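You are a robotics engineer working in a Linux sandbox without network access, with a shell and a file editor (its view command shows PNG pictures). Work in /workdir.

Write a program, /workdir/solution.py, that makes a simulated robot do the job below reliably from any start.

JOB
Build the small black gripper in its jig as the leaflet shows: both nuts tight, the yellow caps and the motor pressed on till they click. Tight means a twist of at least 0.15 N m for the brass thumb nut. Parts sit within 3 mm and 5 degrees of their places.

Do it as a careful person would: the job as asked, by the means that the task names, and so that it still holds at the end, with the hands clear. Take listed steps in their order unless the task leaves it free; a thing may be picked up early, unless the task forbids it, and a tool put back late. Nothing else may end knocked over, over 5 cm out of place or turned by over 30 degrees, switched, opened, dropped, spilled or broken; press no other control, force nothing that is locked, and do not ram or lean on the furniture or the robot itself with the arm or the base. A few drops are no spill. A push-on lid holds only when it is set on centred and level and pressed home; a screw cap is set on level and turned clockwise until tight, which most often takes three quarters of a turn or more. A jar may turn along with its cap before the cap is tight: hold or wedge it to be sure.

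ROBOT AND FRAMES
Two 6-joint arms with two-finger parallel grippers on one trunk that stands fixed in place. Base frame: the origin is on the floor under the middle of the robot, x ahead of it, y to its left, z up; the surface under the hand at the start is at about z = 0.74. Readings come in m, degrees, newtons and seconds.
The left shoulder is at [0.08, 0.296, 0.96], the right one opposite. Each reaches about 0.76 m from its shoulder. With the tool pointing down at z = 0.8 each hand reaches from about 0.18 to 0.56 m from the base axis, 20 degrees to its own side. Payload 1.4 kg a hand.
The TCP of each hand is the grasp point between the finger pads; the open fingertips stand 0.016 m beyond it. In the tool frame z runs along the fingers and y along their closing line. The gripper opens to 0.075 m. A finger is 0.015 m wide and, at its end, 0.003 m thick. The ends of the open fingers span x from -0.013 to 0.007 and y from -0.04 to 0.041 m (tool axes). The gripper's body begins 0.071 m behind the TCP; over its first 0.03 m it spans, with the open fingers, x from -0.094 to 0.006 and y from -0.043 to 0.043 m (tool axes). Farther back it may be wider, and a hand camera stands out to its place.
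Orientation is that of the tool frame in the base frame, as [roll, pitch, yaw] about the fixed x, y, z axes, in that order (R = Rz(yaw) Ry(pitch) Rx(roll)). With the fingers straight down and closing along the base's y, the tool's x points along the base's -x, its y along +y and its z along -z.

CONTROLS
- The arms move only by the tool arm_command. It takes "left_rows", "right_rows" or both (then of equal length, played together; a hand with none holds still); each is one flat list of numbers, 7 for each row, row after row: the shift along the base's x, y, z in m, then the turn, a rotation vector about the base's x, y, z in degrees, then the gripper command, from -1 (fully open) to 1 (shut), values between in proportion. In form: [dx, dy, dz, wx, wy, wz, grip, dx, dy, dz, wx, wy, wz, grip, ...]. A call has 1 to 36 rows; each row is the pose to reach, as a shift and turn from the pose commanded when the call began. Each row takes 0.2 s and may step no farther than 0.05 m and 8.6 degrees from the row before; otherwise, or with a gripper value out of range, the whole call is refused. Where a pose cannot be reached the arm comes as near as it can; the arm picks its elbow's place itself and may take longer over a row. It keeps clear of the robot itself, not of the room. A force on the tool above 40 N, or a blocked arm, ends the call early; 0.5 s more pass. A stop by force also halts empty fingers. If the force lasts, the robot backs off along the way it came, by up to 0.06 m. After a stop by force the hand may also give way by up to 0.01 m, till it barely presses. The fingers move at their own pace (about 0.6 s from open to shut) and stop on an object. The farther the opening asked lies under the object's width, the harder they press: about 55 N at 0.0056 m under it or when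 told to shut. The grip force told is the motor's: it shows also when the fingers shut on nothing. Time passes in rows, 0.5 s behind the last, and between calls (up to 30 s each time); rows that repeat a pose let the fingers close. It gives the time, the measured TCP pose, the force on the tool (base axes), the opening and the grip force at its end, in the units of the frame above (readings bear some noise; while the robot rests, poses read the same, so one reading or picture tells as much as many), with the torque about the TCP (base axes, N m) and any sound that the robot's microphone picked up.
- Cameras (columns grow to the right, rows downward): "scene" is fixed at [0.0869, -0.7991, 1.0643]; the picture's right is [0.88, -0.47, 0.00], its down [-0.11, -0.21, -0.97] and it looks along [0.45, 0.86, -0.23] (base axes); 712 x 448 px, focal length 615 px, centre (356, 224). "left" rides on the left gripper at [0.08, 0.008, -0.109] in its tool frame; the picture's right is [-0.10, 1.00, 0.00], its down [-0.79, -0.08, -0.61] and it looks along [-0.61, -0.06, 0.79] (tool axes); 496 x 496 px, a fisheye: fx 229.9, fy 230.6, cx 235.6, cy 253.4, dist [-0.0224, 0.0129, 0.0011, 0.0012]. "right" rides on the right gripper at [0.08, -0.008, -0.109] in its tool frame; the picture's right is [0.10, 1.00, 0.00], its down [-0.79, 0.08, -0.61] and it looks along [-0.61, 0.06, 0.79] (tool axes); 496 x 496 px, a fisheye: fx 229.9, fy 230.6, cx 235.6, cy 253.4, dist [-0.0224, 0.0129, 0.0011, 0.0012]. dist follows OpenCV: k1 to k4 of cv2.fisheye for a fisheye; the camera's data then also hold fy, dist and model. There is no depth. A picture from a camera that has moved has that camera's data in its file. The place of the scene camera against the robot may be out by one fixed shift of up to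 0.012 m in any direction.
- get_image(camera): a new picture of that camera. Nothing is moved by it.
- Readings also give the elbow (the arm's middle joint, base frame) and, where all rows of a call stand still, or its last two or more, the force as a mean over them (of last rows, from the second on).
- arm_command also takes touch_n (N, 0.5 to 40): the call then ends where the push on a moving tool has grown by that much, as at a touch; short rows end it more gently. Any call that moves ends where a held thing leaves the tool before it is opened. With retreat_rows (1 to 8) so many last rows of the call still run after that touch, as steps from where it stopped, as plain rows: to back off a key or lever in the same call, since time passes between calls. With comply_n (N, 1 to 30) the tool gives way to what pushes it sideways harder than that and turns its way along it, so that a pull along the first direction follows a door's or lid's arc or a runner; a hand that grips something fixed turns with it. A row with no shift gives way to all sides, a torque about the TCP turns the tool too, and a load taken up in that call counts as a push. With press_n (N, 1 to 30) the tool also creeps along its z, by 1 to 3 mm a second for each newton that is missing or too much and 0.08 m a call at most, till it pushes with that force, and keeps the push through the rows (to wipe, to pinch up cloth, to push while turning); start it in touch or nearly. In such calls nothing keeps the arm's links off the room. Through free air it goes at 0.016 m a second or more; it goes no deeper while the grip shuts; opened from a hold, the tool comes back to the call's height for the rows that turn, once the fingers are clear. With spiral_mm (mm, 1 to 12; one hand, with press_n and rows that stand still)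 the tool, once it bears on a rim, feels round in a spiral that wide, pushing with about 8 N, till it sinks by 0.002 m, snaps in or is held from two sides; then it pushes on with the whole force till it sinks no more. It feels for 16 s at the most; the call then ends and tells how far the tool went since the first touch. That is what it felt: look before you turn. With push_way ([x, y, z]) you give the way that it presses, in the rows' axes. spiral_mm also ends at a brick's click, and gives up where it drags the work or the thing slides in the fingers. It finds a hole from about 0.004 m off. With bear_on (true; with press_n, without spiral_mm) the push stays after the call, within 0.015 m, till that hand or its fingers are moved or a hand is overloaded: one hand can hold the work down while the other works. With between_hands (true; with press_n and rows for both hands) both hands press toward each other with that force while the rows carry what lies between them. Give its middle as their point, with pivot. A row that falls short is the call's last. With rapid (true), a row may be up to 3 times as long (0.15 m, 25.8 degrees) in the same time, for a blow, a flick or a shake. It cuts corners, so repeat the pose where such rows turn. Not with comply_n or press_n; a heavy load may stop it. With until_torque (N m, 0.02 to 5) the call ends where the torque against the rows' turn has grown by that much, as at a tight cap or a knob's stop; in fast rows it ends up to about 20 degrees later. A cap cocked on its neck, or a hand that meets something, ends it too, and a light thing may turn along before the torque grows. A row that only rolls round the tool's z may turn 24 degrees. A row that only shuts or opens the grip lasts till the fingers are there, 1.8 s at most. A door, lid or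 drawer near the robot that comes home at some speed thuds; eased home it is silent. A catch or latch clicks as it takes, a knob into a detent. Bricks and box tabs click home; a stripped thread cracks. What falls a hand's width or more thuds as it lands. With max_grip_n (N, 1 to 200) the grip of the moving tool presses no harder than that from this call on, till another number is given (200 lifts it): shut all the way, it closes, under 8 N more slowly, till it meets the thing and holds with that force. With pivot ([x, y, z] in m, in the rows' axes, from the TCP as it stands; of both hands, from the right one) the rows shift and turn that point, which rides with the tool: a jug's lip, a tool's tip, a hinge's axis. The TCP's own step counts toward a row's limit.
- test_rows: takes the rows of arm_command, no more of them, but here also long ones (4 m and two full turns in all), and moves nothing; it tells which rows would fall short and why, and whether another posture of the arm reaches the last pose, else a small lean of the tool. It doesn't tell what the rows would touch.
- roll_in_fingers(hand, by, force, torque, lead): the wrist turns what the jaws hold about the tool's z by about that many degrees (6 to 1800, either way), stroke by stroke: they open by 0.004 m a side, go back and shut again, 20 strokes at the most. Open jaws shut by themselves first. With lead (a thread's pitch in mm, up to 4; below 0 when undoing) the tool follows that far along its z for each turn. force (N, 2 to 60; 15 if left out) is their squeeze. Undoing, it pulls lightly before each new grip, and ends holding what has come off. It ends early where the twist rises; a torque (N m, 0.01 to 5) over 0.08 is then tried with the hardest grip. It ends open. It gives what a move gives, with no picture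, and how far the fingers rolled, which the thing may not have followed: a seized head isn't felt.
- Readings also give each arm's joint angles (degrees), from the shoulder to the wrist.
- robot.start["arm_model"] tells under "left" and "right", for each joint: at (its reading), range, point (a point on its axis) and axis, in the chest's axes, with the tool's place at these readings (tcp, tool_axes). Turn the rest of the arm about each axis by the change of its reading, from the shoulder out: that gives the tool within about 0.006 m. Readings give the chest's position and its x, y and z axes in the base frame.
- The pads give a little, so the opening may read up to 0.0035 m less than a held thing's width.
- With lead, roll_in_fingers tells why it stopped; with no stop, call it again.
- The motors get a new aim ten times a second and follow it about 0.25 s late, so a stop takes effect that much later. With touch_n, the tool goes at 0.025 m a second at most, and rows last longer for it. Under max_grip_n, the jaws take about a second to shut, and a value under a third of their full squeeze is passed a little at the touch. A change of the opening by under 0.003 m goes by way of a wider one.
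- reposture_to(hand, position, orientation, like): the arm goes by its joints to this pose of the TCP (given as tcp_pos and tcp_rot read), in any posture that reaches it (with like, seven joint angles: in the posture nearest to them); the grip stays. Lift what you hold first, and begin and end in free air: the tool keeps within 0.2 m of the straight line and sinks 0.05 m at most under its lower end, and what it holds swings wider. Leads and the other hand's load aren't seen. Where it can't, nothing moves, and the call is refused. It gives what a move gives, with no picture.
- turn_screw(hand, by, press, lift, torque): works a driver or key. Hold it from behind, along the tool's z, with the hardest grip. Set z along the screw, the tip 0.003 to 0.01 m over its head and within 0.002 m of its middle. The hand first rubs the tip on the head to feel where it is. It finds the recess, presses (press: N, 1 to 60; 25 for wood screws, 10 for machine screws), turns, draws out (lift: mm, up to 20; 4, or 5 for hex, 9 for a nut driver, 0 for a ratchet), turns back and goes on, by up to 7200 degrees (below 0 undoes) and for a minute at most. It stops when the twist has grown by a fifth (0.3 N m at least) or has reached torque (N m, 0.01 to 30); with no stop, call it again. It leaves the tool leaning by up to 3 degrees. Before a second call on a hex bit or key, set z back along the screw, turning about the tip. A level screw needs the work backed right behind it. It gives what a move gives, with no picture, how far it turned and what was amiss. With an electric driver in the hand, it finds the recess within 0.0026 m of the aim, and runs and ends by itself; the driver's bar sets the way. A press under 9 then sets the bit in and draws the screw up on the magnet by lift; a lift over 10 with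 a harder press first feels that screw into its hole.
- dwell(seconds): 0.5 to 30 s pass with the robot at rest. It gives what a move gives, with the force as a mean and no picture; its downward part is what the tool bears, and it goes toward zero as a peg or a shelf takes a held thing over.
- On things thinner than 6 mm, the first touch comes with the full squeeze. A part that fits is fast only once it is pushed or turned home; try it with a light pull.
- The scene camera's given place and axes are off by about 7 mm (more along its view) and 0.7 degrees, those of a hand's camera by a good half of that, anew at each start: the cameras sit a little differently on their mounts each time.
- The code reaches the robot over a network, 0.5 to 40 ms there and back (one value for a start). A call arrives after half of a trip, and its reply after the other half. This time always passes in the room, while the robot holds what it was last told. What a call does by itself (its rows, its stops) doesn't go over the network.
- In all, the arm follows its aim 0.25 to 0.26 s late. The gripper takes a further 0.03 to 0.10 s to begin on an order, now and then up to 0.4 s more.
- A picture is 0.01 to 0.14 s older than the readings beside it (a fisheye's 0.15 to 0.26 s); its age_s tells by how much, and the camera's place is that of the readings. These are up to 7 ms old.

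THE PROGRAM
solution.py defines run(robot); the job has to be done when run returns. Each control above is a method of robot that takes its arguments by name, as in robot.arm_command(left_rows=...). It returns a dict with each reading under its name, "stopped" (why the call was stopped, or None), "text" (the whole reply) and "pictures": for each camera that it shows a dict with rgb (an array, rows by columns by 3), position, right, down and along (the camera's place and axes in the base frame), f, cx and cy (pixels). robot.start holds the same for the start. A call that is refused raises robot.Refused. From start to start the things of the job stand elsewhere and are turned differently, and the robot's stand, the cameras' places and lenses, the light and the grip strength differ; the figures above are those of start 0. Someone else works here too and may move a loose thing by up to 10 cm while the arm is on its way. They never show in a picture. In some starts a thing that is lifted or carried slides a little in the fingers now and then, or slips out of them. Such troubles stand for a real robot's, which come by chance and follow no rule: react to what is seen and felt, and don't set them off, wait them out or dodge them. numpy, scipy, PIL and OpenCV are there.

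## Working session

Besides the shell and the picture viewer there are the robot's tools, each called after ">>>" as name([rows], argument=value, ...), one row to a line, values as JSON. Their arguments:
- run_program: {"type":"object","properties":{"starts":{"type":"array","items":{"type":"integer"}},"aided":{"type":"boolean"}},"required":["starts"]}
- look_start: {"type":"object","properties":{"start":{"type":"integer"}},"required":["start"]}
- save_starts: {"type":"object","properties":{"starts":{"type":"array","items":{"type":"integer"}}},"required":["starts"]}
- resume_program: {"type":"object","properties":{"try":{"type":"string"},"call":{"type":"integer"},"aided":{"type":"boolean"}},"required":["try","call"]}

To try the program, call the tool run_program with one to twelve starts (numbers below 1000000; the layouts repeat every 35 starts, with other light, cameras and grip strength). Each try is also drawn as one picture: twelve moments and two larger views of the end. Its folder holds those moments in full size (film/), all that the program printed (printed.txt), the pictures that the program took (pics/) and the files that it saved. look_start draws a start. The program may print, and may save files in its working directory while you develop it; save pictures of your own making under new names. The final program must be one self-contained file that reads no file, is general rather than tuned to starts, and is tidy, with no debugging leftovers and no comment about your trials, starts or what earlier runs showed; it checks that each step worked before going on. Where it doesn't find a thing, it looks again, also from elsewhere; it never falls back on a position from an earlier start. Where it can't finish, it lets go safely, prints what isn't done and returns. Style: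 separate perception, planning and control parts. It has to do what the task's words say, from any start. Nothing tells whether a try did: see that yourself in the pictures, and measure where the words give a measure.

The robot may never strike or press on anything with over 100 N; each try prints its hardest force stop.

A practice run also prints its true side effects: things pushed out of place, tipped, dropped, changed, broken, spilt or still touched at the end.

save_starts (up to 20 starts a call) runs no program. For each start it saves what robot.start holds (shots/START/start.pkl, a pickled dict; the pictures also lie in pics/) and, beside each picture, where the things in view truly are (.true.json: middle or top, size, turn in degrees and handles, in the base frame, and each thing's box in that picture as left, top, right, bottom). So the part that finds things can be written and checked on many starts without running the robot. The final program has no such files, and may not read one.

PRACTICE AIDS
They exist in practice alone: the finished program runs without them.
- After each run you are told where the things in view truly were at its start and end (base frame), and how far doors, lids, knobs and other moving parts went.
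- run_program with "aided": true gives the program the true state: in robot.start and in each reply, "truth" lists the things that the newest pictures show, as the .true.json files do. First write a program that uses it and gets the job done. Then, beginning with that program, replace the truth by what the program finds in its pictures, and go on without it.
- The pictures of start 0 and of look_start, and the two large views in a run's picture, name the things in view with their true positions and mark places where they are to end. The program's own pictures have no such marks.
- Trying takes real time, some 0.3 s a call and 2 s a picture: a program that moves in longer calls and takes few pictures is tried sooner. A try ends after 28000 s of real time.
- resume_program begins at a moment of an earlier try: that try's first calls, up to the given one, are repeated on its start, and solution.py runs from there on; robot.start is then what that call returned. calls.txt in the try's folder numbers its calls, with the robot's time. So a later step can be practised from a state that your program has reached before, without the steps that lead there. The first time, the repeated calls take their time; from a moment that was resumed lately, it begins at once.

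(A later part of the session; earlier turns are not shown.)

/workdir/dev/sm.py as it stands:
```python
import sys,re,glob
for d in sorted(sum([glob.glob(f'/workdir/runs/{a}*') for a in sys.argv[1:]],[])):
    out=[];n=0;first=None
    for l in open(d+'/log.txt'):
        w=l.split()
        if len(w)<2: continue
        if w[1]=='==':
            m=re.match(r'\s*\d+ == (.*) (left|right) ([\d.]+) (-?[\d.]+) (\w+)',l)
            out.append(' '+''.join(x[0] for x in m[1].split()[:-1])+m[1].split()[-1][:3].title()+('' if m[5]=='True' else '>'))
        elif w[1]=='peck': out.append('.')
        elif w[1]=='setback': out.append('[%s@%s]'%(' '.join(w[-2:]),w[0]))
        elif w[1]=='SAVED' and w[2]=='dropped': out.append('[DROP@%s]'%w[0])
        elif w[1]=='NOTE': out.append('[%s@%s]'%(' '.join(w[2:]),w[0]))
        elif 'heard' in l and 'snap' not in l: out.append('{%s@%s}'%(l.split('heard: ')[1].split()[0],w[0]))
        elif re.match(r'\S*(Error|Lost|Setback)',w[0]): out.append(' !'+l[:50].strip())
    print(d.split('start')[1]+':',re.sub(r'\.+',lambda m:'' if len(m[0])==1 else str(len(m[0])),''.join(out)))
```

>>> run_program(starts=[30,31,32,33,34,118,121,122])

```text
start 30: the program ran to its end; ended at 2088 s after 1143 calls; force stops 1, the hardest at 50 N; side effects: grip cap11 is still touched; picture: runs/032_start30/film.png
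truly, at the start (base frame, m): gripper body middle [0.516, 0.199, 0.757], turned -14.0 degrees; brass gear link middle [0.285, 0.184, 0.752], turned 175.0 degrees; idler link middle [0.649, 0.38, 0.752], turned -34.0 degrees; left gripper finger middle [0.36, 0.289, 0.753], turned 24.0 degrees; finger pad middle [0.363, 0.003, 0.748], turned 149.0 degrees; steel gear link middle [0.273, -0.265, 0.752], turned 77.0 degrees; idler link middle [0.604, -0.283, 0.752], turned -160.0 degrees; right gripper finger middle [0.578, -0.386, 0.753], turned -151.0 degrees; finger pad middle [0.342, -0.27, 0.748], turned -100.0 degrees; drive pinion middle [0.608, 0.298, 0.751], turned 152.0 degrees; gear sensor middle [0.47, -0.202, 0.744], turned -167.0 degrees; gripper cover middle [0.588, -0.168, 0.743], turned 93.0 degrees; pin cap middle [0.418, 0.11, 0.746], turned 34.0 degrees; pin cap middle [0.436, 0.28, 0.746], turned -95.0 degrees; brass thumb nut middle [0.466, -0.366, 0.748], turned -41.0 degrees; pin cap middle [0.425, -0.164, 0.746], turned 163.0 degrees
truly, at the end (base frame, m): gripper body middle [0.466, -0.014, 0.767], turned -90.0 degrees; brass gear link middle [0.49, 0.014, 0.77], turned 50.0 degrees; idler link middle [0.515, -0.139, 0.752], turned -132.0 degrees; left gripper finger middle [0.544, 0.02, 0.779], turned -92.0 degrees; finger pad middle [0.363, 0.003, 0.748], turned 149.0 degrees; steel gear link middle [0.458, -0.059, 0.772], turned -14.0 degrees; idler link middle [0.517, 0.01, 0.77], turned 49.0 degrees; right gripper finger middle [0.501, -0.145, 0.752], turned 128.0 degrees; finger pad middle [0.342, -0.27, 0.748], turned -100.0 degrees; drive pinion middle [0.453, 0.002, 0.769], turned 54.0 degrees; gear sensor middle [0.451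, -0.032, 0.762], turned -92.0 degrees; gripper cover middle [0.588, -0.168, 0.743], turned 93.0 degrees; pin cap middle [0.507, 0.034, 0.781], turned 1.0 degrees; pin cap middle [0.531, 0.026, 0.781], turned -149.0 degrees; brass thumb nut middle [0.466, -0.366, 0.748], turned -41.0 degrees; pin cap middle [0.423, -0.165, 0.746], turned 160.0 degrees
sensor: the part lies otherwise than it did
right idler cap: the part does not go down
right idler cap: the part does not go down
right idler cap: the part does not go down
right idler cap: the part does not go down
right idler cap: the part does not go down
right idler cap: the part does not go down
right idler cap: the part does not go down
right idler cap: the part does not go down
right idler cap: the part does not go down
right idler cap: the part does not go down
right idler cap: the part lies otherwise than it did
right idler cap: a pose is out of reach
right idler cap: the part does not go down
right idler cap: the part does not go down
right idler cap: a pose is out of reach
right idler cap: the part does not go down
right idler cap: the part does not go down
right idler cap: the part does not go down
right idler cap: the part does not go down
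right idler cap: the part does not go down
ivenUp("too many attempts have failed")
<run_path>.GivenUp: too many attempts have failed

real 2681 cpu 38

start 31: the program ran to its end; ended at 1711 s after 1029 calls; force stops 0; side effects: none; picture: runs/032_start31/film.png
truly, at the start (base frame, m): gripper body middle [0.402, 0.269, 0.757], turned -58.0 degrees; brass gear link middle [0.529, 0.345, 0.752], turned -178.0 degrees; idler link middle [0.522, 0.176, 0.752], turned 82.0 degrees; left gripper finger middle [0.641, 0.477, 0.753], turned 161.0 degrees; finger pad middle [0.425, 0.499, 0.748], turned 125.0 degrees; steel gear link middle [0.219, -0.071, 0.752], turned -8.0 degrees; idler link middle [0.573, -0.247, 0.752], turned 106.0 degrees; right gripper finger middle [0.417, -0.286, 0.753], turned -8.0 degrees; finger pad middle [0.33, -0.141, 0.748], turned 106.0 degrees; drive pinion middle [0.516, -0.11, 0.751], turned 53.0 degrees; gear sensor middle [0.316, 0.132, 0.744], turned 129.0 degrees; gripper cover middle [0.333, -0.036, 0.743], turned 5.0 degrees; pin cap middle [0.525, 0.39, 0.746], turned 83.0 degrees; pin cap middle [0.365, 0.171, 0.746], turned -153.0 degrees; brass thumb nut middle [0.342, 0.046, 0.748], turned -47.0 degrees; pin cap middle [0.515, -0.169, 0.746], turned -119.0 degrees
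truly, at the end (base frame, m): gripper body middle [0.467, 0.034, 0.767], turned -90.0 degrees; brass gear link middle [0.49, 0.062, 0.77], turned 50.0 degrees; idler link middle [0.518, 0.058, 0.77], turned 50.0 degrees; left gripper finger middle [0.544, 0.069, 0.779], turned -90.0 degrees; finger pad middle [0.574, 0.056, 0.782], turned 90.0 degrees; steel gear link middle [0.49, 0.006, 0.77], turned -50.0 degrees; idler link middle [0.517, 0.01, 0.77], turned -50.0 degrees; right gripper finger middle [0.544, -0.001, 0.779], turned -90.0 degrees; finger pad middle [0.574, 0.013, 0.782], turned -90.0 degrees; drive pinion middle [0.454, 0.051, 0.769], turned 55.0 degrees; gripper cover middle [0.476, 0.035, 0.77], turned -90.0 degrees; pin cap middle [0.507, 0.083, 0.781], turned 32.0 degrees; pin cap middle [0.531, 0.074, 0.781], turned 139.0 degrees; brass thumb nut middle [0.452, -0.012, 0.781], turned -160.0 degrees; pin cap middle [0.531, -0.006, 0.781], turned -129.0 degrees; pin cap middle [0.507, -0.014, 0.781], turned 122.0 degrees
right pad: the fingers missed the part
real 2970 cpu 41

start 32: the program ran to its end; ended at 410 s after 299 calls; force stops 0; side effects: none; picture: runs/032_start32/film.png
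truly, at the start (base frame, m): gripper body middle [0.533, 0.119, 0.758], turned -94.0 degrees; brass gear link middle [0.393, 0.32, 0.752], turned -16.0 degrees; idler link middle [0.717, -0.019, 0.752], turned -102.0 degrees; left gripper finger middle [0.704, 0.184, 0.753], turned 135.0 degrees; finger pad middle [0.511, 0.36, 0.748], turned 39.0 degrees; steel gear link middle [0.317, -0.409, 0.752], turned -65.0 degrees; idler link middle [0.416, -0.322, 0.752], turned 165.0 degrees; right gripper finger middle [0.638, -0.354, 0.753], turned 110.0 degrees; finger pad middle [0.501, -0.306, 0.748], turned 133.0 degrees; drive pinion middle [0.387, -0.073, 0.751], turned -56.0 degrees; gear sensor middle [0.318, -0.03, 0.744], turned 81.0 degrees; gripper cover middle [0.584, -0.234, 0.743], turned -103.0 degrees; pin cap middle [0.523, 0.403, 0.746], turned 179.0 degrees; pin cap middle [0.363, 0.061, 0.746], turned -112.0 degrees; brass thumb nut middle [0.669, -0.424, 0.748], turned 95.0 degrees; pin cap middle [0.413, -0.179, 0.746], turned 111.0 degrees
truly, at the end (base frame, m): gripper body middle [0.516, -0.066, 0.767], turned -90.0 degrees; brass gear link middle [0.539, -0.038, 0.77], turned 49.0 degrees; idler link middle [0.717, -0.019, 0.752], turned -102.0 degrees; left gripper finger middle [0.704, 0.184, 0.753], turned 135.0 degrees; finger pad middle [0.511, 0.36, 0.748], turned 39.0 degrees; steel gear link middle [0.54, -0.094, 0.77], turned -49.0 degrees; idler link middle [0.567, -0.041, 0.77], turned 51.0 degrees; right gripper finger middle [0.638, -0.354, 0.753], turned 110.0 degrees; finger pad middle [0.501, -0.306, 0.748], turned 133.0 degrees; drive pinion middle [0.387, -0.073, 0.751], turned -56.0 degrees; gear sensor middle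 [0.318, -0.03, 0.744], turned 81.0 degrees; gripper cover middle [0.584, -0.234, 0.743], turned -103.0 degrees; pin cap middle [0.523, 0.403, 0.746], turned 179.0 degrees; pin cap middle [0.363, 0.061, 0.746], turned -112.0 degrees; brass thumb nut middle [0.669, -0.424, 0.748], turned 95.0 degrees; pin cap middle [0.413, -0.179, 0.746], turned 111.0 degrees
ach" if parts else "to be seen"))
<run_path>.GivenUp: there is no idler link within reach

real 382 cpu 43

start 33: the program ran to its end; ended at 1576 s after 945 calls; force stops 0; side effects: none; picture: runs/032_start33/film.png
truly, at the start (base frame, m): gripper body middle [0.465, 0.153, 0.758], turned -81.0 degrees; brass gear link middle [0.565, 0.308, 0.752], turned 144.0 degrees; idler link middle [0.328, 0.344, 0.752], turned -115.0 degrees; left gripper finger middle [0.343, 0.157, 0.753], turned -13.0 degrees; finger pad middle [0.454, 0.438, 0.748], turned 55.0 degrees; steel gear link middle [0.434, -0.211, 0.752], turned -116.0 degrees; idler link middle [0.521, -0.207, 0.752], turned 177.0 degrees; right gripper finger middle [0.273, -0.176, 0.753], turned -135.0 degrees; finger pad middle [0.619, -0.458, 0.748], turned -145.0 degrees; drive pinion middle [0.498, 0.337, 0.751], turned -104.0 degrees; gear sensor middle [0.247, 0.389, 0.744], turned 58.0 degrees; gripper cover middle [0.369, -0.371, 0.743], turned -161.0 degrees; pin cap middle [0.381, 0.237, 0.746], turned -70.0 degrees; pin cap middle [0.349, -0.07, 0.746], turned -90.0 degrees; brass thumb nut middle [0.612, -0.16, 0.748], turned -14.0 degrees; pin cap middle [0.608, -0.277, 0.746], turned -159.0 degrees
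truly, at the end (base frame, m): gripper body middle [0.466, -0.015, 0.767], turned -91.0 degrees; brass gear link middle [0.49, 0.013, 0.77], turned 49.0 degrees; idler link middle [0.518, 0.009, 0.77], turned 49.0 degrees; left gripper finger middle [0.545, 0.02, 0.779], turned -89.0 degrees; finger pad middle [0.573, -0.035, 0.782], turned 90.0 degrees; steel gear link middle [0.489, -0.043, 0.77], turned -51.0 degrees; idler link middle [0.517, -0.039, 0.77], turned -51.0 degrees; right gripper finger middle [0.543, -0.05, 0.779], turned -89.0 degrees; finger pad middle [0.575, 0.007, 0.782], turned -88.0 degrees; drive pinion middle [0.454, 0.002, 0.769], turned -164.0 degrees; gripper cover middle [0.476, -0.014, 0.77], turned -90.0 degrees; pin cap middle [0.531, 0.025, 0.781], turned -141.0 degrees; pin cap middle [0.507, 0.033, 0.781], turned -142.0 degrees; brass thumb nut middle [0.451, -0.06, 0.781], turned -99.0 degrees; pin cap middle [0.53, -0.055, 0.781], turned -170.0 degrees; pin cap middle [0.506, -0.064, 0.781], turned -147.0 degrees
sensor: the part is no longer where it was
real 2701 cpu 41

start 34: the program ran to its end; ended at 1858 s after 1100 calls; force stops 0; side effects: none; picture: runs/032_start34/film.png
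truly, at the start (base frame, m): gripper body middle [0.582, 0.258, 0.757], turned 171.0 degrees; brass gear link middle [0.247, 0.101, 0.752], turned -129.0 degrees; idler link middle [0.69, 0.32, 0.752], turned 124.0 degrees; left gripper finger middle [0.404, 0.382, 0.753], turned 73.0 degrees; finger pad middle [0.411, 0.179, 0.748], turned 32.0 degrees; steel gear link middle [0.62, -0.111, 0.752], turned -152.0 degrees; idler link middle [0.334, -0.022, 0.752], turned -1.0 degrees; right gripper finger middle [0.522, -0.121, 0.753], turned 37.0 degrees; finger pad middle [0.593, -0.252, 0.748], turned 135.0 degrees; drive pinion middle [0.325, 0.139, 0.751], turned 45.0 degrees; gear sensor middle [0.413, 0.254, 0.744], turned -149.0 degrees; gripper cover middle [0.307, -0.131, 0.743], turned 67.0 degrees; pin cap middle [0.432, 0.297, 0.746], turned -51.0 degrees; pin cap middle [0.369, 0.025, 0.746], turned 1.0 degrees; brass thumb nut middle [0.622, -0.388, 0.748], turned 51.0 degrees; pin cap middle [0.276, -0.225, 0.746], turned 38.0 degrees
truly, at the end (base frame, m): gripper body middle [0.466, 0.035, 0.767], turned -91.0 degrees; brass gear link middle [0.49, 0.063, 0.77], turned 49.0 degrees; idler link middle [0.517, 0.011, 0.77], turned -50.0 degrees; left gripper finger middle [0.545, 0.07, 0.779], turned -89.0 degrees; finger pad middle [0.574, 0.057, 0.782], turned 90.0 degrees; steel gear link middle [0.489, 0.007, 0.77], turned -51.0 degrees; idler link middle [0.518, 0.059, 0.77], turned 50.0 degrees; right gripper finger middle [0.544, 0.0, 0.779], turned -90.0 degrees; finger pad middle [0.574, 0.013, 0.782], turned 90.0 degrees; drive pinion middle [0.454, 0.052, 0.769], turned -55.0 degrees; gripper cover middle [0.476, 0.035, 0.77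], turned -91.0 degrees; pin cap middle [0.531, 0.075, 0.781], turned -120.0 degrees; pin cap middle [0.507, 0.083, 0.781], turned -46.0 degrees; brass thumb nut middle [0.451, -0.01, 0.781], turned -10.0 degrees; pin cap middle [0.506, -0.014, 0.781], turned 109.0 degrees; pin cap middle [0.531, -0.005, 0.781], turned 120.0 degrees
right pad: the part does not go on
real 3260 cpu 38

start 118: the program ran to its end; ended at 1169 s after 778 calls; force stops 0; side effects: none; picture: runs/032_start118/film.png
truly, at the start (base frame, m): gripper body middle [0.645, 0.162, 0.757], turned -72.0 degrees; brass gear link middle [0.509, 0.299, 0.752], turned 71.0 degrees; idler link middle [0.397, 0.444, 0.752], turned -43.0 degrees; left gripper finger middle [0.543, 0.437, 0.753], turned 23.0 degrees; finger pad middle [0.332, 0.364, 0.748], turned 38.0 degrees; steel gear link middle [0.562, -0.3, 0.752], turned 33.0 degrees; idler link middle [0.486, -0.432, 0.752], turned -17.0 degrees; right gripper finger middle [0.67, -0.165, 0.753], turned -11.0 degrees; finger pad middle [0.738, -0.336, 0.748], turned -22.0 degrees; drive pinion middle [0.437, 0.116, 0.751], turned -69.0 degrees; gear sensor middle [0.373, 0.042, 0.744], turned -109.0 degrees; gripper cover middle [0.542, -0.19, 0.743], turned -90.0 degrees; pin cap middle [0.493, 0.129, 0.746], turned 170.0 degrees; pin cap middle [0.462, 0.448, 0.746], turned 47.0 degrees; brass thumb nut middle [0.347, -0.124, 0.748], turned -176.0 degrees; pin cap middle [0.321, -0.273, 0.746], turned -156.0 degrees
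truly, at the end (base frame, m): gripper body middle [0.516, -0.014, 0.767], turned -90.0 degrees; brass gear link middle [0.539, 0.014, 0.77], turned 50.0 degrees; idler link middle [0.566, -0.039, 0.77], turned -51.0 degrees; left gripper finger middle [0.594, 0.019, 0.779], turned -91.0 degrees; finger pad middle [0.623, 0.005, 0.782], turned 89.0 degrees; steel gear link middle [0.539, -0.043, 0.77], turned -50.0 degrees; idler link middle [0.567, 0.009, 0.77], turned 50.0 degrees; right gripper finger middle [0.593, -0.05, 0.779], turned -91.0 degrees; finger pad middle [0.622, -0.037, 0.782], turned 90.0 degrees; drive pinion middle [0.503, 0.002, 0.769], turned -127.0 degrees; gear sensor middle [0.5, -0.032, 0.762], turned -90.0 degrees; gripper cover middle [0.526, -0.102, 0.763], turned -88.0 degrees; pin cap middle [0.58, 0.025, 0.781], turned 140.0 degrees; pin cap middle [0.556, 0.034, 0.781], turned 18.0 degrees; brass thumb nut middle [0.347, -0.124, 0.748], turned -176.0 degrees; pin cap middle [0.556, -0.063, 0.781], turned 176.0 degrees
pinion: the part is no longer where it was
right pad: the part is no longer where it was
cover: the part slipped out of the fingers
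cover: the part slipped out of the fingers
thin reach" if parts else "to be seen"))
<run_path>.GivenUp: there is no cover to be seen

real 1316 cpu 72

start 121: the program ran to its end; ended at 1629 s after 992 calls; force stops 0; side effects: none; picture: runs/032_start121/film.png
truly, at the start (base frame, m): gripper body middle [0.638, 0.175, 0.757], turned 163.0 degrees; brass gear link middle [0.385, 0.178, 0.752], turned -72.0 degrees; idler link middle [0.465, 0.176, 0.752], turned 70.0 degrees; left gripper finger middle [0.578, 0.418, 0.753], turned -63.0 degrees; finger pad middle [0.276, 0.186, 0.748], turned 45.0 degrees; steel gear link middle [0.537, -0.248, 0.752], turned -117.0 degrees; idler link middle [0.383, -0.38, 0.752], turned 64.0 degrees; right gripper finger middle [0.544, -0.397, 0.753], turned 93.0 degrees; finger pad middle [0.515, -0.155, 0.748], turned -85.0 degrees; drive pinion middle [0.337, 0.021, 0.751], turned 152.0 degrees; gear sensor middle [0.491, -0.1, 0.744], turned 25.0 degrees; gripper cover middle [0.752, -0.177, 0.743], turned 100.0 degrees; pin cap middle [0.484, 0.246, 0.746], turned 72.0 degrees; pin cap middle [0.555, 0.352, 0.746], turned 4.0 degrees; brass thumb nut middle [0.419, 0.015, 0.748], turned -10.0 degrees; pin cap middle [0.573, -0.154, 0.746], turned 62.0 degrees
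truly, at the end (base frame, m): gripper body middle [0.517, 0.034, 0.767], turned -90.0 degrees; brass gear link middle [0.54, 0.062, 0.77], turned 50.0 degrees; idler link middle [0.568, 0.01, 0.77], turned -50.0 degrees; left gripper finger middle [0.594, 0.068, 0.779], turned -91.0 degrees; finger pad middle [0.623, 0.054, 0.782], turned 90.0 degrees; steel gear link middle [0.54, 0.006, 0.77], turned -50.0 degrees; idler link middle [0.568, 0.058, 0.77], turned 50.0 degrees; right gripper finger middle [0.594, -0.001, 0.779], turned -91.0 degrees; finger pad middle [0.624, 0.012, 0.782], turned -89.0 degrees; drive pinion middle [0.504, 0.051, 0.769], turned 52.0 degrees; gripper cover middle [0.526, 0.034, 0.77], turned -90.0 degrees; pin cap middle [0.581, 0.074, 0.781], turned 19.0 degrees; pin cap middle [0.557, 0.083, 0.781], turned -49.0 degrees; brass thumb nut middle [0.503, 0.08, 0.781], turned -96.0 degrees; pin cap middle [0.557, -0.014, 0.781], turned 90.0 degrees; pin cap middle [0.581, -0.006, 0.781], turned -24.0 degrees
pinion: the part lies otherwise than it did
real 2717 cpu 35

start 122: the program ran to its end; ended at 1693 s after 1017 calls; force stops 0; side effects: none; picture: runs/032_start122/film.png
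truly, at the start (base frame, m): gripper body middle [0.551, 0.21, 0.758], turned -90.0 degrees; brass gear link middle [0.361, 0.11, 0.752], turned -173.0 degrees; idler link middle [0.658, 0.173, 0.752], turned -160.0 degrees; left gripper finger middle [0.452, 0.409, 0.753], turned 178.0 degrees; finger pad middle [0.659, 0.346, 0.748], turned 101.0 degrees; steel gear link middle [0.732, -0.198, 0.752], turned 173.0 degrees; idler link middle [0.633, -0.111, 0.752], turned -103.0 degrees; right gripper finger middle [0.452, -0.119, 0.753], turned 13.0 degrees; finger pad middle [0.539, -0.147, 0.748], turned -150.0 degrees; drive pinion middle [0.649, 0.277, 0.751], turned 45.0 degrees; gear sensor middle [0.481, 0.479, 0.744], turned 165.0 degrees; gripper cover middle [0.368, -0.371, 0.743], turned -156.0 degrees; pin cap middle [0.532, 0.442, 0.746], turned -20.0 degrees; pin cap middle [0.386, 0.271, 0.746], turned -14.0 degrees; brass thumb nut middle [0.577, -0.238, 0.748], turned 88.0 degrees; pin cap middle [0.536, -0.292, 0.746], turned -148.0 degrees
truly, at the end (base frame, m): gripper body middle [0.516, 0.036, 0.767], turned -90.0 degrees; brass gear link middle [0.54, 0.064, 0.77], turned 50.0 degrees; idler link middle [0.567, 0.06, 0.77], turned 50.0 degrees; left gripper finger middle [0.594, 0.07, 0.779], turned -91.0 degrees; finger pad middle [0.623, 0.056, 0.782], turned 90.0 degrees; steel gear link middle [0.54, 0.008, 0.77], turned -49.0 degrees; idler link middle [0.568, 0.012, 0.77], turned -50.0 degrees; right gripper finger middle [0.594, 0.001, 0.779], turned -90.0 degrees; finger pad middle [0.624, 0.015, 0.782], turned 89.0 degrees; drive pinion middle [0.503, 0.052, 0.769], turned -53.0 degrees; gripper cover middle [0.526, 0.036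, 0.77], turned -90.0 degrees; pin cap middle [0.581, 0.076, 0.781], turned -50.0 degrees; pin cap middle [0.556, 0.084, 0.781], turned -64.0 degrees; brass thumb nut middle [0.502, -0.01, 0.781], turned 84.0 degrees; pin cap middle [0.581, -0.005, 0.781], turned -118.0 degrees; pin cap middle [0.557, -0.013, 0.781], turned 63.0 degrees
real 2895 cpu 37
```

```bash
cd /workdir && python dev/sm.py 032
```

```text
118:  Bod lgLin rgLin> rgLin2 liLin riLin Sen Pin[it was@272] Pin lFin rFin> rFin liCap lgCap riCap rgCap lPad rPad>[it was@539][resurvey 0@582] rPad> rPad Cov[the fingers@650] Cov[the fingers@677][resurvey 1@714][resurvey 1@746][resurvey 1@778]
121:  Bod> Bod lgLin rgLin> rgLin liLin riLin Sen Pin[it did@288] Pin2 lFin rFin> rFin liCap lgCap riCap rgCap lPad> lPad rPad Cov> Cov lNut[tight 60@803] rNut[tight 57@958] Mot[DONE@992]
122:  Bod lgLin> lgLin rgLin> rgLin liLin> liLin riLin> riLin Sen Pin4 lFin> lFin rFin3 liCap lgCap riCap rgCap lPad rPad> rPad Cov lNut[tight 56@830] rNut[tight 57@985] Mot[DONE@1017]
30:  Bod lgLin rgLin liLin> liLin riLin Sen[it did@242] Sen Pin8 lFin rFin liCap lgCap riCap[go down@475] riCap[go down@511] riCap[go down@548] riCap[go down@587] riCap[go down@624] riCap[go down@663] riCap[go down@700] riCap[go down@736] riCap[go down@772] riCap[go down@807] riCap[it did@820] riCap[of reach@850] riCap[go down@887] riCap[go down@922] riCap[of reach@955] riCap[go down@993] riCap[go down@1032] riCap[go down@1068] riCap[go down@1104] riCap[go down@1143]
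31:  Bod lgLin rgLin liLin riLin> riLin Sen Pin lFin> lFin rFin liCap lgCap riCap rgCap2 lPad4 rPad[the part@549] rPad> rPad3 Cov2 lNut[tight 56@808][resurvey 0@842] rNut[tight 61@997] Mot[DONE@1029]
32:  Bod lgLin rgLin liLin> liLin[resurvey 0@235][resurvey 0@267][resurvey 0@299]
33:  Bod lgLin rgLin liLin> liLin riLin3 Sen>[it was@245] Sen Pin lFin rFin> rFin liCap lgCap riCap rgCap lPad rPad Cov lNut[tight 56@752] rNut[tight 61@912] Mot[DONE@945]
34:  Bod lgLin> lgLin rgLin> rgLin liLin6 riLin> riLin Sen Pin lFin> lFin rFin> rFin liCap lgCap riCap rgCap lPad rPad15[go on@667] rPad2 Cov> Cov lNut[tight 61@916] rNut[tight 56@1070] Mot[DONE@1100]
```

```bash
cd /workdir && ls && wc -l src/*.py && ls runs 2>/dev/null | tail -20; cat dev/tl dev/lg dev/st
```

```text
dev
old
pics
runs
shots
solution.py
src
start0
   106 src/a_geometry.py
   228 src/b_shape.py
    97 src/c_arm.py
   187 src/c_things.py
   199 src/d_vision.py
   141 src/e_calibrate.py
   188 src/f_detect.py
    75 src/g_bench.py
    68 src/h_terrain.py
   257 src/i_grasps.py
    76 src/j_routes.py
   158 src/m_rig.py
   575 src/n_builder.py
  2355 total
028_start78
028_start80
028_start82
028_start83
028_start86
028_start87
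028_start88
028_start89
029_start87
030_start87
031_start78
032_start118
032_start121
032_start122
032_start30
032_start31
032_start32
032_start33
032_start34
index.txt
#!/bin/bash
dev/lg $1 $2 $3 | grep -v "touch\|floor\|SAVED\| set " | sed -e 's/array//g; s/np.float64//g; s/[(),]//g; s/shut \([0-9.]*\) .*\] \([.0-9]*\) \(TRUE.*\)\?$/shut \1 \2/' | cut -c1-120
#!/bin/bash
sed -e 's/  */ /g; s/\[ /[/g; s/-0\.0\b/0/g; s/\b0\.0\b/0/g; s/\b0\././g' /workdir/runs/$1/log.txt | awk -v a=${2:-0} -v b=${3:-99999} '($1+0>0) && ($1>=a && $1<=b)' | cut -c1-${W:-220}
#!/bin/bash
# st RUN label
dev/lg $1 | awk -v L="== $2" '/ == /{p=index($0,L)>0} p' | grep -v "^[0-9]* \(touch\|SAVED\)"
```

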